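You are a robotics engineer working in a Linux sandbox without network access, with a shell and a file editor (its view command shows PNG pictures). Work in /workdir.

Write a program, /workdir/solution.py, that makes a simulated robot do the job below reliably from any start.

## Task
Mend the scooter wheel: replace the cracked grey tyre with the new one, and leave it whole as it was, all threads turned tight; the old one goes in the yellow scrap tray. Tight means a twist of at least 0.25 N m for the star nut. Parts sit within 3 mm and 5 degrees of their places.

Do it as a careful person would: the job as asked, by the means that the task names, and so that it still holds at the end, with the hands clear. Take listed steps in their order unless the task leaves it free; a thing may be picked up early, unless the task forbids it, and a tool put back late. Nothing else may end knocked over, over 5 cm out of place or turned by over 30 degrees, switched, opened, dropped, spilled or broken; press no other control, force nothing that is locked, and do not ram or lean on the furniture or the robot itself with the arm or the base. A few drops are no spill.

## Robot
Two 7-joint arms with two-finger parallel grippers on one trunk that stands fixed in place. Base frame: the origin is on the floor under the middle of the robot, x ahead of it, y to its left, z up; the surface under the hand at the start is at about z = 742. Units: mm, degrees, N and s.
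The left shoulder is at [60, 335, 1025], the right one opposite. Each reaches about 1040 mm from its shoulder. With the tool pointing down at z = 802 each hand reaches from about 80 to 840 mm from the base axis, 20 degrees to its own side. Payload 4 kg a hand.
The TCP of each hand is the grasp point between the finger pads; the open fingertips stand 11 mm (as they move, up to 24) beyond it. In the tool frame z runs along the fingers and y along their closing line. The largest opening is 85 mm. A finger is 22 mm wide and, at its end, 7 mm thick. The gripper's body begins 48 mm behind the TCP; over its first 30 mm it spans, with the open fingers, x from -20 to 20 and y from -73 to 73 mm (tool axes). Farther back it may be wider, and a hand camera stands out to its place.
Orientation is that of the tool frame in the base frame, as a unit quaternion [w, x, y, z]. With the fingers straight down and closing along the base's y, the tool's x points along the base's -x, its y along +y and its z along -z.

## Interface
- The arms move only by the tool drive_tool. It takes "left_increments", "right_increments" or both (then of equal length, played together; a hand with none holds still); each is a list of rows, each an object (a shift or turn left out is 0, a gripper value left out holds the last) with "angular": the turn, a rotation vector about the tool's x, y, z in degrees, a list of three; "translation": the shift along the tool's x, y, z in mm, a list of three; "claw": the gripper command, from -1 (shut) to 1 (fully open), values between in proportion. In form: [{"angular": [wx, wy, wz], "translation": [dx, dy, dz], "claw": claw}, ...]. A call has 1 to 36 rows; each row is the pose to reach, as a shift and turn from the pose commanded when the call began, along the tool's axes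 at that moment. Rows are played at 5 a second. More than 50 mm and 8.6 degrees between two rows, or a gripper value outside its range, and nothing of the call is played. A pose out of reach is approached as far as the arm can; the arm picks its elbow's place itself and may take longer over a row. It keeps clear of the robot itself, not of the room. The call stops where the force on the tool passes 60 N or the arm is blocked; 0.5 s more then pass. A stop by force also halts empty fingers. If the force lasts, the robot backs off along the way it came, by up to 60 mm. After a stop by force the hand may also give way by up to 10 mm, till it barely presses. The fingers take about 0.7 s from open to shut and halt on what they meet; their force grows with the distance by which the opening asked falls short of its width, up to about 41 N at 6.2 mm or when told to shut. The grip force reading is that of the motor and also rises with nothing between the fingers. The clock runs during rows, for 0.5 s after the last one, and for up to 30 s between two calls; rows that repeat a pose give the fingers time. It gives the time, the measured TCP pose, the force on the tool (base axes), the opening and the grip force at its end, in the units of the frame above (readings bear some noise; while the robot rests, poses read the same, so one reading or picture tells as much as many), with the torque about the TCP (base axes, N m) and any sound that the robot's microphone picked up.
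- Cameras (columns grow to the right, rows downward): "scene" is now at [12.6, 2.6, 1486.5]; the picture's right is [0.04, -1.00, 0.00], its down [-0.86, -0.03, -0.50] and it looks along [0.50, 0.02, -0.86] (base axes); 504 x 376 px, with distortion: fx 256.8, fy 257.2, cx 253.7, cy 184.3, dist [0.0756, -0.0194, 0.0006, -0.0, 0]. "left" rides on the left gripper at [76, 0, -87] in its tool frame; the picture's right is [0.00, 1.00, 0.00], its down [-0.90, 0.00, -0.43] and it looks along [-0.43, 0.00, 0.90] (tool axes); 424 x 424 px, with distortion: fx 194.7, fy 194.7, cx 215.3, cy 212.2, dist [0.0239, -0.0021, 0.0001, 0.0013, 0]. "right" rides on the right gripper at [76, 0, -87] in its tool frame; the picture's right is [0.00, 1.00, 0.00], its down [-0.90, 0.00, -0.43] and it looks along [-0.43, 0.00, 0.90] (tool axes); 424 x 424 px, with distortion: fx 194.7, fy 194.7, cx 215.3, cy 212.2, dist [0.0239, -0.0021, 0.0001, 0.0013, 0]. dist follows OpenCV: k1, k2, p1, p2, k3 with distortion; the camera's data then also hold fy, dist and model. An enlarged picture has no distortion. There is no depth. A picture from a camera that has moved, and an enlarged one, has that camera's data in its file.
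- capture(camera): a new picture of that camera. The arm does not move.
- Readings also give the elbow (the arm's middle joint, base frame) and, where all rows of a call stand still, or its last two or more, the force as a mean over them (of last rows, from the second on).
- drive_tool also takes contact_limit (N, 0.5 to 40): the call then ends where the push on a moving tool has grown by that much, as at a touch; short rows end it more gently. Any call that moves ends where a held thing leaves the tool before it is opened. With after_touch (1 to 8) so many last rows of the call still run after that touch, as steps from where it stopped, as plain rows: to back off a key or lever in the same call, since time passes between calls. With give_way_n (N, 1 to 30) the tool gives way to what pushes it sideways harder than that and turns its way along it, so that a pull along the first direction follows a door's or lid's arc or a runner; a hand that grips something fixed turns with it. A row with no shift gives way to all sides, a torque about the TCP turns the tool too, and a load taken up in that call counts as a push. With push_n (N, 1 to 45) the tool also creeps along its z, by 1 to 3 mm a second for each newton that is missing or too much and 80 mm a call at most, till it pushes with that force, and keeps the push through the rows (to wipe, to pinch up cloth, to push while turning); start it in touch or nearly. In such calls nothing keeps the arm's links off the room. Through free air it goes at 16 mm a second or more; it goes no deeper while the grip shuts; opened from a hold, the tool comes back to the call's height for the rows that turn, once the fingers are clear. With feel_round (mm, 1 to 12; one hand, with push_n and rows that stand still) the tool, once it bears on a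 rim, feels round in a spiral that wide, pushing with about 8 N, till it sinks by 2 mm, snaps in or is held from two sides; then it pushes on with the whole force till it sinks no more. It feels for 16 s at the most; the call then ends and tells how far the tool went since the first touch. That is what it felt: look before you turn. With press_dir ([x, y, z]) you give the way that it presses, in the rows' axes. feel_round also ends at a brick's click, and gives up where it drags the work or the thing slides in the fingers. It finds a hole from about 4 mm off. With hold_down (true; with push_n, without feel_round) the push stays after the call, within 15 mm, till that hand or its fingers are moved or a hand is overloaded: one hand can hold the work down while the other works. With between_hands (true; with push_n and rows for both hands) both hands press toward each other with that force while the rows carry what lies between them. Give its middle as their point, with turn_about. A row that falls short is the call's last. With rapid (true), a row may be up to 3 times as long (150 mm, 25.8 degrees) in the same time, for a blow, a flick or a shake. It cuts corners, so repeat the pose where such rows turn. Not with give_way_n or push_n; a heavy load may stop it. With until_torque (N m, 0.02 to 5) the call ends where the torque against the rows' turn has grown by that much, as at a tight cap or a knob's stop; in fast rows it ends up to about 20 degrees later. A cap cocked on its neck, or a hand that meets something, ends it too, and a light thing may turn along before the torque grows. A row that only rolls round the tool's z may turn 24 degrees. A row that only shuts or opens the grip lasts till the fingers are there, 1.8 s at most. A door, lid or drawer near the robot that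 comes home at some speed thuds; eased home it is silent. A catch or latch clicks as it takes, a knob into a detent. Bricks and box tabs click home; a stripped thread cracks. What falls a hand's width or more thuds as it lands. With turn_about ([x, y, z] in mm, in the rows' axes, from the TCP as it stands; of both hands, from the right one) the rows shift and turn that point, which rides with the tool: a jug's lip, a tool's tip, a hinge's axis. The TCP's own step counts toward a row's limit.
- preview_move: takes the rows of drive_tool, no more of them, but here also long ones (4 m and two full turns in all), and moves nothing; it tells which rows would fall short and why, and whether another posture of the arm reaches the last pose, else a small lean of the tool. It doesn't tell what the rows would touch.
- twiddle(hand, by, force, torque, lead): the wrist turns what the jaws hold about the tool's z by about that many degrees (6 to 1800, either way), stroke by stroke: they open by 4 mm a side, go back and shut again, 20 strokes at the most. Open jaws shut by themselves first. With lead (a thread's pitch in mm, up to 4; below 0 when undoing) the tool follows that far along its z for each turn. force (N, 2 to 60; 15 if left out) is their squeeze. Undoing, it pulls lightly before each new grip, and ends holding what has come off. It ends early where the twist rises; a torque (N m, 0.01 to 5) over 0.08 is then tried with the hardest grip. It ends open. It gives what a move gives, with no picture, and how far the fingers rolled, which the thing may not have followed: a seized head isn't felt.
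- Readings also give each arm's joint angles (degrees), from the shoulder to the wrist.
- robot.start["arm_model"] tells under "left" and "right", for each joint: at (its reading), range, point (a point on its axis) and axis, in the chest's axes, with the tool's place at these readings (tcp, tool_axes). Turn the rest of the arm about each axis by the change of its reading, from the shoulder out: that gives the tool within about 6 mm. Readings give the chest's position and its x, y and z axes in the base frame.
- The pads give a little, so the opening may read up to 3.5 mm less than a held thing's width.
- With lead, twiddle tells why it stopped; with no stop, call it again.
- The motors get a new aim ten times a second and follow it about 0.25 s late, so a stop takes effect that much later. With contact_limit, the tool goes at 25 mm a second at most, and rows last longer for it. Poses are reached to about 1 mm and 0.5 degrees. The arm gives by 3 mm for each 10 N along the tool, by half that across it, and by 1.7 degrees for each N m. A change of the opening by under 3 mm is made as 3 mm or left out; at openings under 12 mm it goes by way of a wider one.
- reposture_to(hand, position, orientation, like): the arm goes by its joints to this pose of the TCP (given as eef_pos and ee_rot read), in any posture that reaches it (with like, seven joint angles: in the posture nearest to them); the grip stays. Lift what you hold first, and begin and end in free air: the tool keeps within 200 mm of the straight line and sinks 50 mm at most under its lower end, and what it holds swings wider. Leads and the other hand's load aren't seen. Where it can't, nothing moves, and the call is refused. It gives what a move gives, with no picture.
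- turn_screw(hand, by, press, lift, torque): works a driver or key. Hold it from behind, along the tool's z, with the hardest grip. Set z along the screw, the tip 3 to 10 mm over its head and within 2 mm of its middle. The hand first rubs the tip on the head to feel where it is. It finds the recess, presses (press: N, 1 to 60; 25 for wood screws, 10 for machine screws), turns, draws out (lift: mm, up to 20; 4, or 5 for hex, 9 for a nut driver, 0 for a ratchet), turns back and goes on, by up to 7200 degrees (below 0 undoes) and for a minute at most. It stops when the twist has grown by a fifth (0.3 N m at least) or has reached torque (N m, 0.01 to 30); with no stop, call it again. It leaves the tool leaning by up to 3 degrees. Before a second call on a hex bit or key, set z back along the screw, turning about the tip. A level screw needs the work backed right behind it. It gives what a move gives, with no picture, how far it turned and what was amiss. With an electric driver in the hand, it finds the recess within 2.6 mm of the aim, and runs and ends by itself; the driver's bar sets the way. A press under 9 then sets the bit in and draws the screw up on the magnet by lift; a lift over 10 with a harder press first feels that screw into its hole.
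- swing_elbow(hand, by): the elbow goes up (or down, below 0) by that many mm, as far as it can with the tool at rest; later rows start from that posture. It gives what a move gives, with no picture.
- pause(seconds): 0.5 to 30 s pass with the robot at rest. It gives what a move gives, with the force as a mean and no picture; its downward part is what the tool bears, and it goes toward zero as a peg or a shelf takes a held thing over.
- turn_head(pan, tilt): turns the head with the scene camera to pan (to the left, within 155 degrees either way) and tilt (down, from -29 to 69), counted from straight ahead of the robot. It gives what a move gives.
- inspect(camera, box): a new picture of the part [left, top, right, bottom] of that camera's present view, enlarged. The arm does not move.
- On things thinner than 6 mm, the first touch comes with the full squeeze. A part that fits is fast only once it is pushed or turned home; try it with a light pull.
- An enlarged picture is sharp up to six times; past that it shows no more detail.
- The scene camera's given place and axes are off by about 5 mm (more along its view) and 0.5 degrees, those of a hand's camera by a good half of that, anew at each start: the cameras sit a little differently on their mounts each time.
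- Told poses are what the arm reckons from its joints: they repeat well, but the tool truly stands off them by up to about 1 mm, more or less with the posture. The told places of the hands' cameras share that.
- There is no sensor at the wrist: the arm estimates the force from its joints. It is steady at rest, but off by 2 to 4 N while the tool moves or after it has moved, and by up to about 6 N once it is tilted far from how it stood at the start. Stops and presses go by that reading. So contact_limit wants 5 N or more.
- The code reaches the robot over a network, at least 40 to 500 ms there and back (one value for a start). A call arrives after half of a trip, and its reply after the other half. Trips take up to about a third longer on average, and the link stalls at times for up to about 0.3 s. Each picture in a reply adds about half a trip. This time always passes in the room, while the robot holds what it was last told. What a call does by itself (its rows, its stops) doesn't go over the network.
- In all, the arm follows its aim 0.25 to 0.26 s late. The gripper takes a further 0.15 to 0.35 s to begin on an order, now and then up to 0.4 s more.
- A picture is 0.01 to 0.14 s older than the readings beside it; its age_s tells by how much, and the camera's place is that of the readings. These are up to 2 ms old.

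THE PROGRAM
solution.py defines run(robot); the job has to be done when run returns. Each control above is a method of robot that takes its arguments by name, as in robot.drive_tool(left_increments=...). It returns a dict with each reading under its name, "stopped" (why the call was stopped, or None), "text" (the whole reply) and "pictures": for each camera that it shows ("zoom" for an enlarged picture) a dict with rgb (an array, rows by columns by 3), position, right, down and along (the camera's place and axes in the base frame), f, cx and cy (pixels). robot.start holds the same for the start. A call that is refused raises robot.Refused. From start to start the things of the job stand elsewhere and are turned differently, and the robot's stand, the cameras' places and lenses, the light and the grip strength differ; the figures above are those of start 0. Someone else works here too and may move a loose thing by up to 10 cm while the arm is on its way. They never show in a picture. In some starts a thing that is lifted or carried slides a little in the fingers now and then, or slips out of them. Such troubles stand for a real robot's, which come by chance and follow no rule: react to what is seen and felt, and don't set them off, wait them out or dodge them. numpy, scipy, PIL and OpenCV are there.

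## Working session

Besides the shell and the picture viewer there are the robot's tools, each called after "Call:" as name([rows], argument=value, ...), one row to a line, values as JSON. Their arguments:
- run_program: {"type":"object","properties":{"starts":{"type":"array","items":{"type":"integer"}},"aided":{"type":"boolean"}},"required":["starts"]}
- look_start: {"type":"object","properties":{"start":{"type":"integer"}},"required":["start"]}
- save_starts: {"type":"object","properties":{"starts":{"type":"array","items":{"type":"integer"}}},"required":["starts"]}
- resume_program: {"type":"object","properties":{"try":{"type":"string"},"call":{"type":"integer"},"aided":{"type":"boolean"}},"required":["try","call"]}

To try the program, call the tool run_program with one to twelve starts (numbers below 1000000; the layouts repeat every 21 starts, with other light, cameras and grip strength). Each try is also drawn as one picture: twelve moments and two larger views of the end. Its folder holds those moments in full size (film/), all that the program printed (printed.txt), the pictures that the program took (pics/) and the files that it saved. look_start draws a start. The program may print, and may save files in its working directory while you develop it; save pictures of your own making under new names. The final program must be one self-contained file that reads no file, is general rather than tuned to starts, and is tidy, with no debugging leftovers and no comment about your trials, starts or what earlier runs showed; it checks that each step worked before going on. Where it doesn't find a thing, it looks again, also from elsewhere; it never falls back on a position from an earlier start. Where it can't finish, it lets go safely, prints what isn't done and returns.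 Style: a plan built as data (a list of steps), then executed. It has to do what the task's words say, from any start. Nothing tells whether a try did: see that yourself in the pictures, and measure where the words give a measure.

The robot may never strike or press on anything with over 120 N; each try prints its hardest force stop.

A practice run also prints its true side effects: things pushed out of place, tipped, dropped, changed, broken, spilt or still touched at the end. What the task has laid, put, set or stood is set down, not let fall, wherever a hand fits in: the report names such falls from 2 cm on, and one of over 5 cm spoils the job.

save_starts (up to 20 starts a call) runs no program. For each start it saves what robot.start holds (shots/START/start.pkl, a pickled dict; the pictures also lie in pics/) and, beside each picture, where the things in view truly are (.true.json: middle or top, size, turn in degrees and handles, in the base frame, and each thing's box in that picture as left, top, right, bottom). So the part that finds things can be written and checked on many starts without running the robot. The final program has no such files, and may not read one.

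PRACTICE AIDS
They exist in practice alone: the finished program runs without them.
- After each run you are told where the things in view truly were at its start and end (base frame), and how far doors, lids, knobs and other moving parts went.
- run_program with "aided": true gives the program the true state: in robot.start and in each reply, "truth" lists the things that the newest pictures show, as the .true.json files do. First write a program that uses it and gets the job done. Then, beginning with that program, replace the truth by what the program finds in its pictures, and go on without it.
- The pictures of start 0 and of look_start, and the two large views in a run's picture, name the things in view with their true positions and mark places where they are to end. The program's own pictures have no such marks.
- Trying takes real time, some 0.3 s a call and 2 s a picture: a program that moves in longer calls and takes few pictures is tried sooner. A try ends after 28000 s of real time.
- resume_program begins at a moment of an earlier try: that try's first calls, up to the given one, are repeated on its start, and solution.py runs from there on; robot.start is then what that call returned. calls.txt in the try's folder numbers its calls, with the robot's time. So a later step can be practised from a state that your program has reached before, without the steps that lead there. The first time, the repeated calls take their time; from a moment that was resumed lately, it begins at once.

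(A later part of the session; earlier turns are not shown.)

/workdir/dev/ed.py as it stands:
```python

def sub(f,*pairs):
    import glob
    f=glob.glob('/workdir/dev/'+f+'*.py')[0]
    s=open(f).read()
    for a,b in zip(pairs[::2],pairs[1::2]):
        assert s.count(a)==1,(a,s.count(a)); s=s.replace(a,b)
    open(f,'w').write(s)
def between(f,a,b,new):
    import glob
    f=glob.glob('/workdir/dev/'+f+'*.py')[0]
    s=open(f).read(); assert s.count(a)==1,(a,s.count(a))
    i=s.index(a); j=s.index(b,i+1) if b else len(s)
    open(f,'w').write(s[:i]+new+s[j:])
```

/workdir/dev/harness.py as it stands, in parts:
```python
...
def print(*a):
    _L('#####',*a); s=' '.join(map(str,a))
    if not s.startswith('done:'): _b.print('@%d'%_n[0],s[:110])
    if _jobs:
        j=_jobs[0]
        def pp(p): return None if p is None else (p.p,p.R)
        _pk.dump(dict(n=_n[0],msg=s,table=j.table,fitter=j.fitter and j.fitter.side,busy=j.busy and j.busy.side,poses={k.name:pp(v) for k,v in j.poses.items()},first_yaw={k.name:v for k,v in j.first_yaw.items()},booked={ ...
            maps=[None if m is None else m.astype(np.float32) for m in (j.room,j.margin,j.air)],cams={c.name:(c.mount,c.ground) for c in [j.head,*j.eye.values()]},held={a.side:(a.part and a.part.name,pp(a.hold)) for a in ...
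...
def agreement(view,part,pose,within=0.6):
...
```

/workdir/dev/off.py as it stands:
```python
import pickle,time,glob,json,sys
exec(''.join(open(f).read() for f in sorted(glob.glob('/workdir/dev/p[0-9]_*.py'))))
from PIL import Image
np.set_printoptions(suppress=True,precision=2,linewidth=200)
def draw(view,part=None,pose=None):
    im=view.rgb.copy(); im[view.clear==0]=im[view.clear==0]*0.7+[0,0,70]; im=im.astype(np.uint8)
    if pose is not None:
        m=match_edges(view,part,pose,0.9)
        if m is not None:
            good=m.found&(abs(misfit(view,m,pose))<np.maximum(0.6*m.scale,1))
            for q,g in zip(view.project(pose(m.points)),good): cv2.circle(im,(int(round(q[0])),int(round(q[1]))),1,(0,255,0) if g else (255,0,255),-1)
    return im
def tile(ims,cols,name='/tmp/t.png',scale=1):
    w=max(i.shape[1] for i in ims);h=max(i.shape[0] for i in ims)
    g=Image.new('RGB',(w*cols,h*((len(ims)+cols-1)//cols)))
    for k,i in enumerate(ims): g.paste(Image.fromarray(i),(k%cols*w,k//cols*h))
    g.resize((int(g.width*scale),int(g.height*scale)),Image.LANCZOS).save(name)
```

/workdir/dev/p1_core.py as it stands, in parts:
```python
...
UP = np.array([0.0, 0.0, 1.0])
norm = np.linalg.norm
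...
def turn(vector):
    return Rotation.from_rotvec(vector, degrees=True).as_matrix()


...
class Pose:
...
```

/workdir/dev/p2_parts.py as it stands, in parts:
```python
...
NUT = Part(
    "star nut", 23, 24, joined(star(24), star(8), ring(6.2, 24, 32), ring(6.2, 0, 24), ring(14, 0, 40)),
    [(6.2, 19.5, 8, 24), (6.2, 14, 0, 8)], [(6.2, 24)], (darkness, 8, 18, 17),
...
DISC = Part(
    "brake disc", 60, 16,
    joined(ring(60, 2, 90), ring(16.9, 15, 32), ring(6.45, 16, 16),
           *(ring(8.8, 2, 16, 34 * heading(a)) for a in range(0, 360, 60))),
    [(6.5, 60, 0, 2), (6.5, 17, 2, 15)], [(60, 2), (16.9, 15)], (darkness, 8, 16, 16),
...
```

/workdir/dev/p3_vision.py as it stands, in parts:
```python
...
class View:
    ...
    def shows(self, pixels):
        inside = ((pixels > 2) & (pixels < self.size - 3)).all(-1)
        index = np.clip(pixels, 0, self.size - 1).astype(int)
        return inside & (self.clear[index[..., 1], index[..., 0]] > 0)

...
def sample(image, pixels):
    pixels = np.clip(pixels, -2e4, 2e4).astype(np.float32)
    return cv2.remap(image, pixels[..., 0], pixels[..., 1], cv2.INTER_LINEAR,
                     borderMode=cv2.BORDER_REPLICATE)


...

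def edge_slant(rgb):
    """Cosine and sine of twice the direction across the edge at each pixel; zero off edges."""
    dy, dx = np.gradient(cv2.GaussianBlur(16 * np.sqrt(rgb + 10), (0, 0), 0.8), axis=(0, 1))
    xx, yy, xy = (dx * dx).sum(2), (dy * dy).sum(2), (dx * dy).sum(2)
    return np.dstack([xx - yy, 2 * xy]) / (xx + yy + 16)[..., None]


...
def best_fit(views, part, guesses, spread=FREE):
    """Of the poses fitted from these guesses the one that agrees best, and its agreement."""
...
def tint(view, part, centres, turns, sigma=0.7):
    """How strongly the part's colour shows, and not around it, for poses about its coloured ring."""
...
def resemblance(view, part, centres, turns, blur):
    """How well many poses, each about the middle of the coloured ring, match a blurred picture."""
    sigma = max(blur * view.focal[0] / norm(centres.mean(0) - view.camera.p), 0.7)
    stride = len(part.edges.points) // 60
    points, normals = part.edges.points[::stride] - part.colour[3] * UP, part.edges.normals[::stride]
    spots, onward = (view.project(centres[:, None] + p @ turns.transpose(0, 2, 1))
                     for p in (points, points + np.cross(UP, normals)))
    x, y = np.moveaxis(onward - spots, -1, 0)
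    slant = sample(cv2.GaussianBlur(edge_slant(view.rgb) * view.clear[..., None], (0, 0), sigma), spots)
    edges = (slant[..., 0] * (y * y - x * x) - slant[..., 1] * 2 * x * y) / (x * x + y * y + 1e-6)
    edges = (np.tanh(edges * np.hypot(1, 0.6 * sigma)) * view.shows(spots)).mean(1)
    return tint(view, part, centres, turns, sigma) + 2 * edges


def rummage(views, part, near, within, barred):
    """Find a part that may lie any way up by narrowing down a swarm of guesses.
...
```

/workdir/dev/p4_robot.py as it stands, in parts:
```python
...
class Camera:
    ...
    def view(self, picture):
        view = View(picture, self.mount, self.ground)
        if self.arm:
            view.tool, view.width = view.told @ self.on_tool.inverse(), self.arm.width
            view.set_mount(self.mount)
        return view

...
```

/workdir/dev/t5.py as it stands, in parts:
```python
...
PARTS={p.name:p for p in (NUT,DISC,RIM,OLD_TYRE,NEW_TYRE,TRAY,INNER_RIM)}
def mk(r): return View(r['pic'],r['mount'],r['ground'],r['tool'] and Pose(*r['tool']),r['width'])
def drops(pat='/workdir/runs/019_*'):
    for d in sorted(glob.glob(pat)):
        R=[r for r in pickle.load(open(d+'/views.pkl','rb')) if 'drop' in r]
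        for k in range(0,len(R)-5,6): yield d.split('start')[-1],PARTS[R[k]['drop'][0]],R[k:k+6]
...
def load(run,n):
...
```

```bash
cd /workdir/dev && cat > t15.py <<'E'
from t5 import *
from multiprocessing import Pool
cv2.setNumThreads(1)
def cases():
    out=[]
    for s,p,R in drops():
        t=R[5]['truth'].get(p.name)
        if t and p in (NUT,DISC): out.append(('19_'+s,p,R[3:],t))
    for d in sorted(glob.glob('/workdir/runs/*/views.pkl')):
        run=d.split('/')[-2]
        if run<'021': continue
        A=pickle.load(open(d,'rb')); k=0; seen=[]
        while k<len(A)-2:
            if all('circle/close_up' in r['who'] for r in A[k:k+3]) and A[k]['fits']:
                f=A[k]['fits'][-1]; p=PARTS[f[0]]; ts=[r['truth'][p.name] for r in A[k:k+3] if p.name in r['truth']]
                name='%d_%s'%(int(run[:3]),run.split('start')[1])
                if ts and p in (NUT,DISC) and norm(ts[0]['centre']-f[1])<45 and sum(norm(np.array(ts[0]['centre'])-c)<3 for c in seen)<2:
                    out.append((name+'@%d'%A[k]['n'],p,A[k:k+3],ts[0])); seen.append(ts[0]['centre'])
                k+=3
            else: k+=1
    return out
if sys.argv[1:]==['make']: pickle.dump([(n,p.name,R,t) for n,p,R,t in cases()],open('/tmp/close.pkl','wb'))
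C=[(n,PARTS[p],R,t) for n,p,R,t in pickle.load(open('/tmp/close.pkl','rb'))]
def one(i):
    name,p,R,t=C[i]; V=[mk(r) for r in R]; t0=time.time()
    P,sh=rummage(V,p,np.array(t['centre'])+[6,-5,4],18,lambda c:np.zeros(len(c),bool))
    print('%s %s t%d (%.2f %d %d) %s %.0fs'%(name,p.name[:5],t['tilt'],sh,norm(P(p.height/2*UP)-t['centre']),P.tilt,np.array([agreement(v,p,P) for v in V]),time.time()-t0),flush=True)
    return [draw(v,p,P) for v in V] if 60<t['tilt']<120 else []
if __name__=='__main__':
    with Pool(2) as P: ims=sum(P.map(one,range(len(C))),[])
    tile(ims[:30],6,scale=0.55)
E
OMP_NUM_THREADS=1 python t15.py make
```

```text
19_10 star  t180 (0.67 0 179) [0.67 0.74 0.22] 3s
19_21 brake t51 (0.91 0 51) [0.9  0.97 0.91] 3s
19_10 brake t0 (0.96 0 0) [0.96 0.97 0.93] 3s
19_8 star  t180 (0.87 1 179) [0.93 0.85 0.87] 3s
19_21 star  t180 (0.86 0 179) [0.81 0.96 0.86] 3s
19_8 brake t47 (0.94 1 47) [0.98 0.94 0.91] 3s
19_9 star  t0 (0.00 23 80) [0.   0.84 0.  ] 2s
22_22@115 star  t90 (0.34 8 152) [0.41 0.32 0.34] 3s
19_9 brake t76 (0.31 20 92) [0.42 0.31 0.29] 3s
22_24@62 star  t90 (0.95 0 90) [0.95 0.98 0.92] 3s
22_22@85 star  t90 (0.33 5 148) [0.33 0.28 0.42] 3s
22_32@93 brake t51 (0.93 1 51) [0.96 0.9  0.93] 3s
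23_11@107 star  t0 (0.95 1 0) [0.95 0.85 0.95] 3s
23_35@122 star  t90 (0.72 1 86) [0.55 0.87 0.72] 3s
23_22@93 star  t90 (0.42 3 167) [0.37 0.42 0.43] 3s
23_35@151 star  t90 (0.88 1 89) [0.97 0.88 0.57] 3s
23_22@109 star  t90 (0.41 4 28) [0.52 0.34 0.41] 3s
23_35@184 star  t90 (0.86 1 89) [0.95 0.86 0.57] 3s
```

View /tmp/t.png

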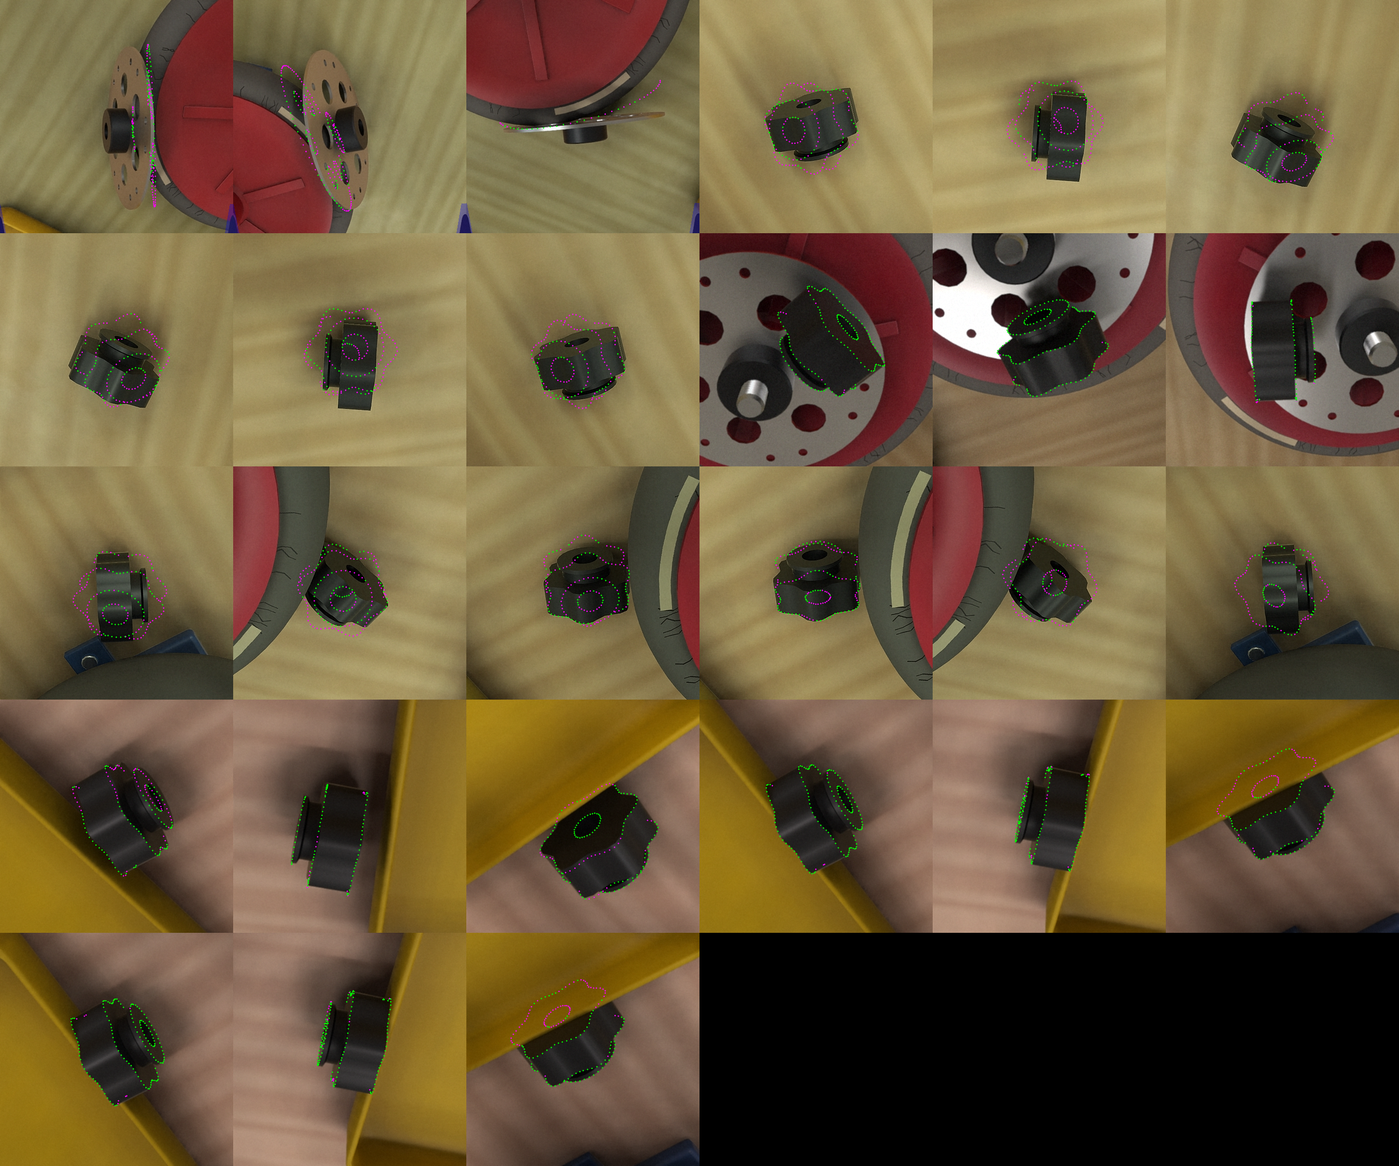

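```bash
cd /workdir/dev && python - <<'E'
from ed import *
between('p3','def rummage(views','def find_tray','''def rummage(views, part, near, within, barred, flocks=1):
    """Find a part that may lie any way up by narrowing down flocks of guesses of like lean.

    Gives its pose and its agreement, which is marked down if the colour is missing.
    """
    random, count = np.random.default_rng(0), 4800
    _, _, outer, z = part.colour
    centres = near + random.uniform(-1, 1, (count, 3)) * [within, within, min(within, 60)]
    turns = Rotation.from_quat(random.normal(size=(count, 4))).as_matrix()
    if part is not NUT:
        turns[turns[:, 2, 2] < 0] *= [1, -1, -1]
    bores = turns[:, :, 2]
    turns = turns[np.lexsort((np.arctan2(bores[:, 1], bores[:, 0]), np.round(2 * bores[:, 2])))]
    size = count // flocks
    for blur in np.geomspace(min(10, within / 3), 1, 12):
        score = np.mean([resemblance(view, part, centres, turns, 0.7 * blur) for view in views], axis=0)
        score -= barred(centres)
        ranks = np.argsort(-score.reshape(flocks, size)) + size * np.arange(flocks)[:, None]
        leaders = sorted(ranks[:, 0], key=lambda k: -score[k])[:8]
        guesses = [Pose(centres[k], turns[k]) @ Pose(-z * UP) for k in leaders]
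        parents = ranks[:, (size / 8 * random.random(size) ** 2).astype(int)].ravel()
        centres = centres[parents] + random.normal(0, 0.7 * blur, (count, 3))
        turns = turn(random.normal(0, min(35 / outer, 1.6) * blur, (count, 3))) @ turns[parents]
    pose, _ = best_fit(views, part, guesses)
    colour = np.median([tint(view, part, pose([z * UP]), pose.R[None]) for view in views])
    return pose, np.median([agreement(view, part, pose) for view in views]) * np.clip(colour / 0.25, 0, 1)


''')
E
sed -i 's/18,lambda c:np.zeros(len(c),bool))/15,lambda c:np.zeros(len(c),bool),24)/' t15.py; OMP_NUM_THREADS=1 python t15.py
```

```text
19_10 star  t180 (0.67 0 179) [0.67 0.74 0.22] 3s
19_21 brake t51 (0.91 0 51) [0.9  0.97 0.91] 4s
19_10 brake t0 (0.96 0 0) [0.96 0.97 0.93] 3s
19_8 star  t180 (0.86 1 179) [0.93 0.84 0.86] 3s
19_21 star  t180 (0.86 0 179) [0.81 0.96 0.86] 3s
19_8 brake t47 (0.94 1 47) [0.98 0.94 0.91] 3s
19_9 star  t0 (0.00 33 80) [0.   0.88 0.  ] 3s
22_22@115 star  t90 (0.48 4 77) [0.48 0.39 0.64] 3s
19_9 brake t76 (0.28 12 77) [0.26 0.28 0.45] 3s
22_24@62 star  t90 (0.95 0 90) [0.95 0.98 0.92] 3s
22_22@85 star  t90 (0.43 6 81) [0.39 0.43 0.43] 3s
22_32@93 brake t51 (0.93 1 51) [0.96 0.9  0.93] 3s
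23_11@107 star  t0 (0.95 1 0) [0.95 0.85 0.95] 3s
23_35@122 star  t90 (0.90 1 89) [0.95 0.9  0.9 ] 3s
23_22@93 star  t90 (0.42 3 135) [0.42 0.46 0.38] 3s
23_35@151 star  t90 (0.87 1 89) [0.97 0.87 0.55] 3s
23_22@109 star  t90 (0.43 6 28) [0.43 0.45 0.38] 3s
23_35@184 star  t90 (0.87 1 89) [0.94 0.87 0.57] 3s
```

```bash
cd /workdir/dev && python - <<'E'
from ed import *
sub('p3','''def edge_slant(rgb):''','''def edge_slant(rgb, sigma=0.8):''',
'''(0, 0), 0.8), axis=(0, 1))''','''(0, 0), sigma), axis=(0, 1))''',
'''(xx + yy + 16)[..., None]''','''(xx + yy + 13 / sigma ** EXPO)[..., None]''',
'''    slant = sample(cv2.GaussianBlur(edge_slant(view.rgb) * view.clear[..., None], (0, 0), sigma), spots)
''','''    slant = edge_slant(view.rgb, max(K1 * sigma, 0.8)) * view.clear[..., None]
    slant = sample(cv2.GaussianBlur(slant, (0, 0), K2 * sigma), spots)
''','''(np.tanh(edges * np.hypot(1, 0.6 * sigma)) * view.shows(spots))''','''(edges * view.shows(spots))''')
E
cat >> off.py <<'E'
import os
EXPO,K1,K2=map(float,os.environ.get('PAR','1 0.6 0.5').split())
E
for p in "1 0.6 0.5" "1.4 0.5 0.7"; do echo $p; PAR=$p OMP_NUM_THREADS=1 python t15.py | sort | cut -d'[' -f1 | paste - - ; done
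```

```text
1 0.6 0.5
19_10 brake t0 (0.96 0 0) 	19_10 star  t180 (0.67 0 179) 
19_21 brake t51 (0.91 0 51) 	19_21 star  t180 (0.86 0 179) 
19_8 brake t47 (0.94 1 47) 	19_8 star  t180 (0.86 1 179) 
19_9 brake t76 (0.31 20 93) 	19_9 star  t0 (0.00 32 80) 
22_22@115 star  t90 (0.96 0 89) 	22_22@85 star  t90 (0.97 1 89) 
22_24@62 star  t90 (0.95 0 90) 	22_32@93 brake t51 (0.93 1 51) 
23_11@107 star  t0 (0.95 1 0) 	23_22@109 star  t90 (0.94 0 89) 
23_22@93 star  t90 (0.93 0 89) 	23_35@122 star  t90 (0.90 1 89) 
23_35@151 star  t90 (0.87 1 89) 	23_35@184 star  t90 (0.86 1 89) 
1.4 0.5 0.7
19_10 brake t0 (0.96 0 0) 	19_10 star  t180 (0.67 0 179) 
19_21 brake t51 (0.91 0 51) 	19_21 star  t180 (0.86 0 179) 
19_8 brake t47 (0.94 1 47) 	19_8 star  t180 (0.87 1 179) 
19_9 brake t76 (0.24 16 78) 	19_9 star  t0 (0.00 33 80) 
22_22@115 star  t90 (0.96 0 89) 	22_22@85 star  t90 (0.97 1 89) 
22_24@62 star  t90 (0.95 0 90) 	22_32@93 brake t51 (0.93 1 51) 
23_11@107 star  t0 (0.94 1 0) 	23_22@109 star  t90 (0.94 0 89) 
23_22@93 star  t90 (0.92 0 89) 	23_35@122 star  t90 (0.90 1 89) 
23_35@151 star  t90 (0.88 1 89) 	23_35@184 star  t90 (0.88 1 89) 
```

```bash
cd /workdir/dev && wc -l p*.py && cat p1_core.py p2_parts.py
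```

```text
  100 p1_core.py
  116 p2_parts.py
  341 p3_vision.py
  230 p4_robot.py
  170 p5_table.py
  184 p6_shop.py
  426 p7_job.py
 1567 total
"""Change the tyre of a scooter wheel that is stacked on an upright axle.

Units are mm, degrees and N, in the robot's base frame. A part's own frame has its origin in
the middle of its underside and z along its bore.
"""
from collections import namedtuple
from contextlib import suppress
from dataclasses import dataclass
from functools import partial
from itertools import combinations, product
from operator import itemgetter

import cv2
import numpy as np
from scipy import ndimage
from scipy.spatial.transform import Rotation

UP = np.array([0.0, 0.0, 1.0])
norm = np.linalg.norm


class Trouble(Exception):
    """A step did not come out as it should."""


# ---------------------------------------------------------------- geometry

def turn(vector):
    return Rotation.from_rotvec(vector, degrees=True).as_matrix()


def turn_vector(matrix):
    return Rotation.from_matrix(matrix).as_rotvec(degrees=True)


def heading(angle):
    a = np.radians(angle)
    return np.stack([np.cos(a), np.sin(a), np.zeros_like(a)], -1)


def bearing(vector):
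    return float(np.degrees(np.arctan2(vector[1], vector[0])))


def wrap(angle, period=360.0):
    return (angle + period / 2) % period - period / 2


def at_height(point, z):
    return np.array([point[0], point[1], z], float)


def apart(a, b):
    """Level distance between points."""
    return norm(np.asarray(a)[..., :2] - np.asarray(b)[..., :2], axis=-1)


class Pose:
    def __init__(self, p, R=None):
        self.p = np.array(p, float)
        self.R = np.eye(3) if R is None else R

    def __matmul__(self, other):
        return Pose(self.p + self.R @ other.p, self.R @ other.R)

    def __call__(self, points):
        return np.asarray(points, float) @ self.R.T + self.p

    def inverse(self):
        return Pose(-self.R.T @ self.p, self.R.T)

    def shifted(self, by):
        return Pose(self.p + by, self.R)

    def nudged(self, by):
        """Shifted by by[:3] and turned by by[3:6], both in the outer axes."""
        return Pose(self.p + by[:3], turn(by[3:6]) @ self.R)

    @property
    def yaw(self):
        return bearing(self.R[:, 0])

    @property
    def tilt(self):
        return float(np.degrees(np.arccos(np.clip(self.R[2, 2], -1, 1))))


def level(p, yaw=0.0):
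    return Pose(p, turn(yaw * UP))


def tipped(angle):
    """A turn about the y axis, which in a tool is the fingers' closing line."""
    return Pose(np.zeros(3), turn([0, angle, 0]))


def fingers_down(p, yaw):
    """A tool pose that points down, with its camera standing out toward yaw."""
    return Pose(p, turn(yaw * UP) @ np.diag([1.0, -1.0, -1.0]))


# ---------------------------------------------------------------- the parts

# Points on a part's edges. Bulge holds the half axes of a rounded profile, whose outline depends
# on the viewpoint; line marks a thin bright stripe instead of a step.
Edges = namedtuple("Edges", "points normals bulge line")


def curve(points, normals, bulge=(0.0, 0.0), line=False):
    n = len(points)
    return Edges(points, np.broadcast_to(normals, (n, 3)), np.tile(bulge, (n, 1)), np.full(n, line))


def joined(*curves):
    return Edges(*(np.concatenate(column) for column in zip(*curves)))


def ring(radius, z, count, centre=0.0, **kind):
    out = heading(np.arange(count) * 360 / count)
    return curve(centre + radius * out + z * UP, out, **kind)


def straight(angle, start, end, side, z, count):
    along, across = heading(angle), heading(angle + 90)
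    return curve(np.linspace(start, end, count)[:, None] * along + side * across + z * UP, across)


def star(z):
    def outline(angle):
        radius = np.interp(abs(wrap(angle, 60)), [0, 10, 20, 30], [23.0, 21.8, 19.5, 18.3])
        return radius[:, None] * heading(angle)

    angles = np.arange(2.5, 360, 5)
    out = np.cross(outline(angles + 0.5) - outline(angles - 0.5), UP)
    return curve(outline(angles) + z * UP, out / norm(out, axis=1)[:, None])


def redness(rgb, ground):
    r, g, b = np.moveaxis(rgb, -1, 0)
    return np.clip(((r - g - np.maximum(g - b, 0)) / (r + 10) - 0.15) / 0.2, 0, 1)


def yellowness(rgb):
    r, g, b = np.moveaxis(rgb, -1, 0)
    return (1 - (b + 8) / (np.minimum(r, g) + 8)) * (g > 0.45 * r)


def warmth(rgb):
    return np.log((rgb[..., :2].mean(-1) + 5) / (rgb[..., 2] + 5))


def greyness(rgb, ground):
    return np.clip((warmth(ground) - warmth(rgb)) / 0.15, 0, 1)


def darkness(rgb, ground):
    dark = np.clip((0.7 - rgb[..., :2].sum(-1) / ground[:2].sum()) / 0.3, 0, 1)
    return dark * np.clip(1 + (warmth(ground) - warmth(rgb)) / 0.25, 0, 1) * (1 - redness(rgb, ground))


@dataclass(eq=False)
class Part:
    name: str
    radius: float
    height: float
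    edges: Edges
    body: list                 # solid rings that hide edges: (inner, outer, low, high)
    circles: list = None       # (radius, z) of the circles that it is searched by
    colour: tuple = None       # (test, inner, outer, z) of a ring that has its typical colour
    sure: float = 0.55         # the agreement with a picture from which it counts as seen
    symmetry: float = 0.0      # the turn after which it looks the same; 0 if it is round
    seat: float = 0.0          # its underside above the table, when it is on the axle
    grip_width: float = 0.0
    grip_height: float = 0.0   # the TCP above its underside
    grip_radius: float = 0.0   # 0 for a grip across the hub, else the middle of the wall
    grip_turns: tuple = (0, 1)  # the first turn at which a grip sits best, and the step to the next

    def outline(self):
        return np.vstack([ring(outer, z, 24).points for _, outer, *ends in self.body for z in ends])


NUT = Part(
    "star nut", 23, 24, joined(star(24), star(8), ring(6.2, 24, 32), ring(6.2, 0, 24), ring(14, 0, 40)),
    [(6.2, 19.5, 8, 24), (6.2, 14, 0, 8)], [(6.2, 24)], (darkness, 8, 18, 17),
    sure=0.73, symmetry=60, seat=116, grip_width=43, grip_height=25, grip_turns=(0, 60))
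DISC = Part(
    "brake disc", 60, 16,
    joined(ring(60, 2, 90), ring(16.9, 15, 32), ring(6.45, 16, 16),
           *(ring(8.8, 2, 16, 34 * heading(a)) for a in range(0, 360, 60))),
    [(6.5, 60, 0, 2), (6.5, 17, 2, 15)], [(60, 2), (16.9, 15)], (darkness, 8, 16, 16),
    symmetry=60, seat=100, grip_width=33, grip_height=27.5, grip_turns=(15, 30))
RIM = Part(
    "outer rim half", 88, 45,
    joined(ring(87.9, 24.8, 140), ring(6.4, 45, 24), ring(19.3, 44.8, 24),
           *(straight(a, 30, 68, side, 25.3, 6) for a in range(0, 360, 60) for side in (-3.6, 3.6))),
    [(6.5, 75, 0, 22), (6.5, 88, 22, 25), (6.5, 20, 25, 44)], [(88, 25), (6.4, 45)],
    (redness, 64, 85, 25), symmetry=60, seat=55, grip_width=39, grip_height=54, grip_turns=(15, 30))
TYRE_BORE = joined(ring(77.4, 41.8, 90), ring(77.5, 2.3, 60))
TYRE_BODY = [(77.6, 99, 2.3, 41.8), (99, 104, 17, 27)]
OLD_TYRE = Part(
    "cracked grey tyre", 105.5, 44, joined(TYRE_BORE, ring(100.7, 22, 120, bulge=(4.8, 16.4))),
    TYRE_BODY, [(77.4, 41.8), (104, 32)], (greyness, 81, 98, 44),
    seat=33.3, grip_width=27, grip_height=49, grip_radius=90.3)
NEW_TYRE = Part(
    "new tyre", 108, 44, joined(TYRE_BORE, ring(92.5, 44.1, 200, line=True)),
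    TYRE_BODY, [(77.4, 41.8), (92.5, 44.1)], (darkness, 80, 102, 28),
    seat=33.3, grip_width=29, grip_height=48.5, grip_radius=91.6)
INNER_RIM = Part("inner rim half", 88, 25, None, [(6.5, 88, 0, 3), (6.5, 76, 3, 24)], seat=30.3)
STAND = Part("stand", 115, 128, None, [(0, 90, 0, 12), (0, 6, 12, 128)])
TRAY = Part("yellow scrap tray", 184, 30, None, [(0, 175, 0, 28)])

TRAY_SIDE = 260.0
TRAY_FLOOR = 4.0
DISC_PLATE = 2.0
PITCH = 1.75
NUT_OVERTURNED = Pose(32 * UP, turn([180, 0, 0]))  # its star stays in the same place
```

```bash
cd /workdir/dev && cat p3_vision.py
```

```text
# ---------------------------------------------------------------- seeing

def finger_length(width):
    """How far the fingertips stand beyond the TCP."""
    return float(np.interp(width, [0, 28, 44, 55, 65, 85], [24.4, 24.2, 22.4, 20.3, 18.1, 11.5]))


def gripper_blocks(width):
    """Corners of convex blocks, in the tool frame, that enclose the fingers and their links."""
    gap, tip = width / 2 - 0.5, finger_length(width)
    for side in (-1, 1):
        pad = [(12.5, gap, tip + 1), (12.5, gap + 9, tip + 1), (12.5, gap, tip - 39),
               (12.5, gap + 13, tip - 39)]
        link = [(15, gap + 4, tip - 36), (15, gap + 27, tip - 40), (21, gap + 3, tip - 50),
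                (21, 8, -75), (15, 73, -75)]
        for block in (pad, link):
            yield np.array([(s * x, side * y, z) for x, y, z in block for s in (-1, 1)])
    yield np.array([(x, y, z) for x in (-21, 21) for y in (-35, 35) for z in (-52, -85)])


class View:
    """A picture with its camera, whose told pose is corrected by the mount error."""

    def __init__(self, picture, mount, ground, tool=None, width=85.0):
        self.rgb = np.asarray(picture["rgb"], np.float32)
        self.soft = cv2.GaussianBlur(16 * np.sqrt(self.rgb + 10), (0, 0), 1.0)
        self.grain = np.median(norm(np.gradient(self.soft, axis=1), axis=2))
        axes = np.column_stack([picture[key] for key in ("right", "down", "along")])
        self.told = Pose(picture["position"], Rotation.from_matrix(axes).as_matrix())
        self.focal = np.array([picture["f"], picture.get("fy", picture["f"])])
        self.centre = np.array([picture["cx"], picture["cy"]])
        self.lens = picture.get("dist", np.zeros(5))
        self.size = np.array(self.rgb.shape[1::-1])
        self.ground, self.tool, self.width = ground, tool, width
        self.set_mount(mount)

    def mounted(self, mount):
        return self.told @ Pose(mount[:3], turn(mount[3:]))

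    def set_mount(self, mount):
        self.camera = self.mounted(mount)
        self.clear = np.ones(self.rgb.shape[:2], np.uint8)
        if self.tool is not None:
            for block in gripper_blocks(self.width):
                self.hide(self.tool(block))

    def hide(self, corners):
        hull = cv2.convexHull(np.clip(self.project(corners), -2e4, 2e4).astype(np.int32))
        cv2.fillConvexPoly(self.clear, hull, 0)

    def project(self, points, camera=None):
        camera = camera or self.camera
        local = (points - camera.p) @ camera.R
        depth = np.maximum(local[..., 2], 1.0)
        x, y = local[..., 0] / depth, local[..., 1] / depth
        k1, k2, p1, p2, k3 = self.lens
        r2 = np.minimum(x * x + y * y, 3.0)
        gain = 1 + r2 * (k1 + r2 * (k2 + r2 * k3)) + np.clip(2 * (p1 * y + p2 * x), -0.02, 0.02)
        return np.stack([x * gain + p2 * r2, y * gain + p1 * r2], -1) * self.focal + self.centre

    def shows(self, pixels):
        inside = ((pixels > 2) & (pixels < self.size - 3)).all(-1)
        index = np.clip(pixels, 0, self.size - 1).astype(int)
        return inside & (self.clear[index[..., 1], index[..., 0]] > 0)

    def from_above(self, grid, z):
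        """The picture's colours on a level plane, and where they are valid."""
        pixels = self.project(grid + z * UP)
        middle = len(grid) // 2
        shrink = norm(pixels[middle, middle] - pixels[middle + 1, middle + 1]) / 1.4
        smooth = cv2.GaussianBlur(self.rgb, (0, 0), float(np.clip(0.4 * shrink, 0.3, 4)))
        return sample(smooth, pixels), self.shows(pixels)


def sample(image, pixels):
    pixels = np.clip(pixels, -2e4, 2e4).astype(np.float32)
    return cv2.remap(image, pixels[..., 0], pixels[..., 1], cv2.INTER_LINEAR,
                     borderMode=cv2.BORDER_REPLICATE)


def level_grid(centre, half, cell):
    steps = np.arange(-round(half / cell), round(half / cell) + 1) * cell
    x, y = np.meshgrid(centre[0] + steps, centre[1] + steps)
    return np.stack([x, y, np.zeros_like(x)], -1)


def visible_edges(part, eye):
    """The edges of a part that it does not hide itself, from an eye in its own frame."""
    edges = part.edges
    sight = eye - edges.points
    facing = np.stack([abs(sight[:, 2]), -(sight * edges.normals).sum(1) * np.sign(sight[:, 2])], 1)
    swell = edges.bulge ** 2 * facing / (norm(edges.bulge * facing, axis=1)[:, None] + 1e-9)
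    points = edges.points + swell[:, :1] * edges.normals + swell[:, 1:] * UP
    sight = eye - points
    sight /= norm(sight, axis=1)[:, None]
    rays = points[:, None] + sight[:, None] * np.arange(1.5, 70, 1.0)[:, None]
    r, z = norm(rays[..., :2], axis=-1), rays[..., 2]
    seen = np.ones(len(points), bool)
    for inner, outer, low, high in part.body:
        seen &= ~((r > inner) & (r < outer) & (z > low) & (z < high)).any(1)
    return Edges(points[seen], edges.normals[seen], edges.bulge[seen], edges.line[seen])


Matches = namedtuple("Matches", "points pixels across scale found line")


def match_edges(view, part, pose, reach):
    """Search the picture up to reach mm to either side of each edge of the model."""
    edges = visible_edges(part, pose.inverse()(view.camera.p))
    world = pose(edges.points)
    pixels = view.project(world)
    shown = view.shows(pixels)
    if shown.sum() < 12:
        return None
    points, normals, line = edges.points[shown], edges.normals[shown], edges.line[shown]
    pixels = pixels[shown]
    along = view.project(pose(points + 0.1 * np.cross(UP, normals))) - pixels
    along /= norm(along, axis=1)[:, None] + 1e-12
    across = along[:, ::-1] * [1, -1]
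    scale = view.focal[0] / np.maximum((world[shown] - view.camera.p) @ view.camera.R[:, 2], 30)
    span = np.maximum(reach * scale, 2.0)
    limit = np.ceil(span.max() + 3 + 2 * scale.max() * line.any())
    offsets = np.arange(-limit, limit + 0.1, 0.5)
    spots = pixels[:, None] + across[:, None] * offsets[:, None]
    profile = sum(sample(view.soft, spots + s * along[:, None]) for s in (-2, 0, 2)) / 3
    strength = 2 * norm(ndimage.gaussian_filter1d(profile, 1.2, 1, order=1, mode="nearest"), axis=2)
    if line.any():
        flank = int(max(4, 5 * np.median(scale[line])))
        light = ndimage.gaussian_filter1d(profile[line][..., :2].sum(2), flank / 3.5, 1, mode="nearest")
        padded = np.pad(light, ((0, 0), (flank, flank)), mode="edge")
        strength[line] = 0.3 * (light - np.maximum(padded[:, :-2 * flank], padded[:, 2 * flank:]))
    peak = (strength >= np.roll(strength, 1, 1)) & (strength > np.roll(strength, -1, 1))
    peak &= (strength > max(2.0, 2.2 * view.grain)) & (abs(offsets) <= span[:, None])
    merit = peak * np.sqrt(np.clip(strength, 0, 25)) * np.exp(-0.7 * (offsets / span[:, None]) ** 2)
    rows, best = np.arange(len(points)), np.clip(merit.argmax(1), 1, len(offsets) - 2)
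    before, top, after = (strength[rows, best + k] for k in (-1, 0, 1))
    fine = np.clip((after - before) / (4 * top - 2 * before - 2 * after + 1e-9), -0.5, 0.5)
    pixels = pixels + across * (offsets[best] + 0.5 * fine)[:, None]
    return Matches(points, pixels, across, scale, merit.max(1) > 0, line)


def misfit(view, matches, pose, camera=None):
    """How far each edge that was found lies from the model, in pixels."""
    return ((view.project(pose(matches.points), camera) - matches.pixels) * matches.across).sum(1)


def agreement(view, part, pose, within=0.6):
    """The share of the part's edges in view that the picture bears out."""
    matches = match_edges(view, part, pose, 1.5 * within)
    if matches is None:
        return 0.0
    good = matches.found & (abs(misfit(view, matches, pose)) < np.maximum(within * matches.scale, 1))
    return good.sum() / max(len(good), 0.25 * len(part.edges.points))


# How far a fit may stray from its first guess: x, y, z and the turns about them.
RESTING = np.array([30, 30, 0.5, 0.1, 0.1, 20])
LEVEL = np.array([30, 30, 15, 0.1, 0.1, 20])
FREE = np.array([30, 30, 15, 12, 12, 20])
MOUNT_SPREAD = np.array([3, 3, 5, 0.3, 0.3, 0.3])


def fit(views, part, guess, spread, reaches=(5, 4, 3, 2, 1.2, 0.8), mount=None):
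    """Fit the part's pose to its edges; given a camera's mount error, refine that as well."""
    spread = np.array(spread, float)
    spread[5] = spread[5] if part.symmetry else 0.1
    x = np.zeros(6)
    if mount is not None:
        x, spread = np.r_[x, mount], np.r_[spread, MOUNT_SPREAD]
    for reach in reaches:
        pairs = [(view, match_edges(view, part, guess.nudged(x), reach)) for view in views]
        pairs = [(view, matches) for view, matches in pairs if matches is not None]
        if not pairs:
            break

        def errors(trial):
            pose = guess.nudged(trial)
            return np.concatenate([
                (misfit(view, m, pose, None if mount is None else view.mounted(trial[6:]))
                 / np.maximum(0.3 * reach * m.scale, 0.5))[m.found] for view, m in pairs])

        for _ in range(3):
            error = errors(x)
            slope = np.column_stack([(errors(x + d) - error) / 0.01 for d in 0.01 * np.eye(len(x))])
            weighted = slope.T * 0.3 / (1 + error ** 2)
            x = x - np.linalg.solve(weighted @ slope + np.diag(spread ** -2),
                                    weighted @ error + x / spread ** 2)
        if mount is not None:
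            for view in views:
                view.set_mount(x[6:])
    return guess.nudged(x) if mount is None else (guess.nudged(x), x[6:])


def edge_slant(rgb, sigma=0.8):
    """Cosine and sine of twice the direction across the edge at each pixel; zero off edges."""
    dy, dx = np.gradient(cv2.GaussianBlur(16 * np.sqrt(rgb + 10), (0, 0), sigma), axis=(0, 1))
    xx, yy, xy = (dx * dx).sum(2), (dy * dy).sum(2), (dx * dy).sum(2)
    return np.dstack([xx - yy, 2 * xy]) / (xx + yy + 13 / sigma ** EXPO)[..., None]


def likely_places(view, part, near, within, count=3):
    """Places where the part's colour and circles show, if it lies level at near's height."""
    cell = max(part.radius / 45, 1.0, within / 220)
    grid = level_grid(near, within + 1.3 * part.radius, cell)
    stencil = level_grid(np.zeros(2), 1.5 * part.radius, cell)
    r, angle = norm(stencil, axis=2), np.arctan2(stencil[..., 1], stencil[..., 0])

    def mean_over(values, weights, pattern=1.0):
        kernel = (weights * pattern / weights.sum()).astype(np.float32)
        return cv2.filter2D(values.astype(np.float32), -1, kernel, borderType=cv2.BORDER_CONSTANT)

    test, inner, outer, z = part.colour
    rgb, valid = view.from_above(grid, near[2] + z)
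    if valid.sum() < 50:
        return []
    coloured = test(rgb, view.ground) * valid

    def share(zone):
        return mean_over(coloured, zone) / np.maximum(mean_over(valid, zone), 0.35)

    colour = share((r >= inner) & (r <= outer)) - 0.6 * share((r > 1.25 * outer + 5) & (r < 1.25 * outer + 20))
    roundness = np.zeros(grid.shape[:2])
    for radius, z in part.circles:
        rgb, valid = view.from_above(grid, near[2] + z)
        slant = edge_slant(rgb) * valid[..., None]
        band = np.exp(-0.5 * ((r - radius) / cell) ** 2)
        roundness += (mean_over(slant[..., 0], band, np.cos(2 * angle))
                      + mean_over(slant[..., 1], band, np.sin(2 * angle))) / len(part.circles)
    score = (np.maximum(colour, 0) + 0.1) * (np.maximum(roundness, 0) + 0.2) * (apart(grid, near) <= within)
    places = []
    for _ in range(count):
        best = np.unravel_index(score.argmax(), score.shape)
        if colour[best] > 0.15:
            places.append(at_height(grid[best], near[2]))
        score[apart(grid, grid[best]) < 0.5 * part.radius] = 0
    return places


def best_fit(views, part, guesses, spread=FREE):
    """Of the poses fitted from these guesses the one that agrees best, and its agreement."""
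    poses = [fit(views, part, guess, spread) for guess in guesses]
    if part is NUT:
        poses += [fit(views, part, pose @ NUT_OVERTURNED, spread, (1.2, 0.8)) for pose in poses]
    shares = [np.mean([agreement(view, part, pose) for view in views]) for pose in poses]
    return (poses[np.argmax(shares)], max(shares)) if poses else (None, 0.0)


def find(view, part, near, within, spread=FREE):
    """The pose of a part that lies about level within that distance of near, and its agreement."""
    reaches = (14, 9, 5, 2.5) if part.radius > 100 else (7, 4, 2)
    guesses = []
    for place in likely_places(view, part, near, within) + [near]:
        trials = [fit([view], part, level(place, yaw), np.minimum(spread, LEVEL), reaches)
                  for yaw in np.arange(0, part.symmetry or 1, 10)]
        pose = max(trials, key=lambda trial: agreement(view, part, trial, 1.0))
        trials = [fit([view], part, pose.shifted(shift), np.minimum(spread, LEVEL), reaches[1:])
                  for shift in reaches[0] * heading(np.arange(0, 360, 60))]
        guesses.append(max(trials + [pose], key=lambda trial: agreement(view, part, trial, 1.0)))
        if agreement(view, part, guesses[-1], 1.0) > 0.85:
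            break
    return best_fit([view], part, guesses, spread)


def tint(view, part, centres, turns, sigma=0.7):
    """How strongly the part's colour shows, and not around it, for poses about its coloured ring."""
    test, inner, outer, _ = part.colour
    coloured = cv2.GaussianBlur(test(view.rgb, view.ground).astype(np.float32), (0, 0), sigma)
    facing = turns.transpose(0, 2, 1) if outer > 2 * part.height else view.camera.R.T
    patch, halo = (view.project(centres[:, None] + ring(r, 0, 12).points @ facing)
                   for r in ((inner + outer) / 2, 1.2 * outer + 12))
    return ((sample(coloured, patch) - 0.7 * sample(coloured, halo)) * view.shows(patch)).mean(1)


def resemblance(view, part, centres, turns, blur):
    """How well many poses, each about the middle of the coloured ring, match a blurred picture."""
    sigma = max(blur * view.focal[0] / norm(centres.mean(0) - view.camera.p), 0.7)
    stride = len(part.edges.points) // 60
    points, normals = part.edges.points[::stride] - part.colour[3] * UP, part.edges.normals[::stride]
    spots, onward = (view.project(centres[:, None] + p @ turns.transpose(0, 2, 1))
                     for p in (points, points + np.cross(UP, normals)))
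    x, y = np.moveaxis(onward - spots, -1, 0)
    slant = edge_slant(view.rgb, max(K1 * sigma, 0.8)) * view.clear[..., None]
    slant = sample(cv2.GaussianBlur(slant, (0, 0), K2 * sigma), spots)
    edges = (slant[..., 0] * (y * y - x * x) - slant[..., 1] * 2 * x * y) / (x * x + y * y + 1e-6)
    edges = (edges * view.shows(spots)).mean(1)
    return tint(view, part, centres, turns, sigma) + 2 * edges


def rummage(views, part, near, within, barred, flocks=1):
    """Find a part that may lie any way up by narrowing down flocks of guesses of like lean.

    Gives its pose and its agreement, which is marked down if the colour is missing.
    """
    random, count = np.random.default_rng(0), 4800
    _, _, outer, z = part.colour
    centres = near + random.uniform(-1, 1, (count, 3)) * [within, within, min(within, 60)]
    turns = Rotation.from_quat(random.normal(size=(count, 4))).as_matrix()
    if part is not NUT:
        turns[turns[:, 2, 2] < 0] *= [1, -1, -1]
    bores = turns[:, :, 2]
    turns = turns[np.lexsort((np.arctan2(bores[:, 1], bores[:, 0]), np.round(2 * bores[:, 2])))]
    size = count // flocks
    for blur in np.geomspace(min(10, within / 3), 1, 12):
        score = np.mean([resemblance(view, part, centres, turns, 0.7 * blur) for view in views], axis=0)
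        score -= barred(centres)
        ranks = np.argsort(-score.reshape(flocks, size)) + size * np.arange(flocks)[:, None]
        leaders = sorted(ranks[:, 0], key=lambda k: -score[k])[:8]
        guesses = [Pose(centres[k], turns[k]) @ Pose(-z * UP) for k in leaders]
        parents = ranks[:, (size / 8 * random.random(size) ** 2).astype(int)].ravel()
        centres = centres[parents] + random.normal(0, 0.7 * blur, (count, 3))
        turns = turn(random.normal(0, min(35 / outer, 1.6) * blur, (count, 3))) @ turns[parents]
    pose, _ = best_fit(views, part, guesses)
    colour = np.median([tint(view, part, pose([z * UP]), pose.R[None]) for view in views])
    return pose, np.median([agreement(view, part, pose) for view in views]) * np.clip(colour / 0.25, 0, 1)


def find_tray(view, near):
    """The tray's pose from its yellow outline, or None."""
    grid = level_grid(near, 750, 2)
    rgb, valid = view.from_above(grid, near[2] + 0.65 * TRAY.height)
    yellow = yellowness(rgb) * valid
    halfway = (yellowness(view.ground) + np.percentile(yellow, 98.5)) / 2
    labels, _ = ndimage.label(ndimage.binary_opening(yellow > halfway))
    for label in 1 + np.argsort(-np.bincount(labels.ravel())[1:])[:3]:
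        middle, sides, yaw = cv2.minAreaRect(grid[labels == label][:, :2].astype(np.float32))
        if TRAY_SIDE - 12 < min(sides) and max(sides) < TRAY_SIDE + 2 * TRAY.height:
            return level(at_height(middle, near[2]), yaw)
    return None


def bare_table(view, grid, z):
    """Which cells of the grid show the bare table top."""
    rgb, valid = view.from_above(grid, z)
    ratio = np.log((cv2.GaussianBlur(rgb, (0, 0), 1.2) + 5) / (view.ground + 5))
    light = ratio.mean(-1)
    tint = norm(ratio - light[..., None], axis=-1)
    bare = ndimage.binary_opening(valid & (tint < 0.1) & (light > -0.5) & (light < 0.35), iterations=2)
    labels, count = ndimage.label(bare)
    return labels == 1 + np.argmax(np.bincount(labels.ravel())[1:]) if count else bare
```

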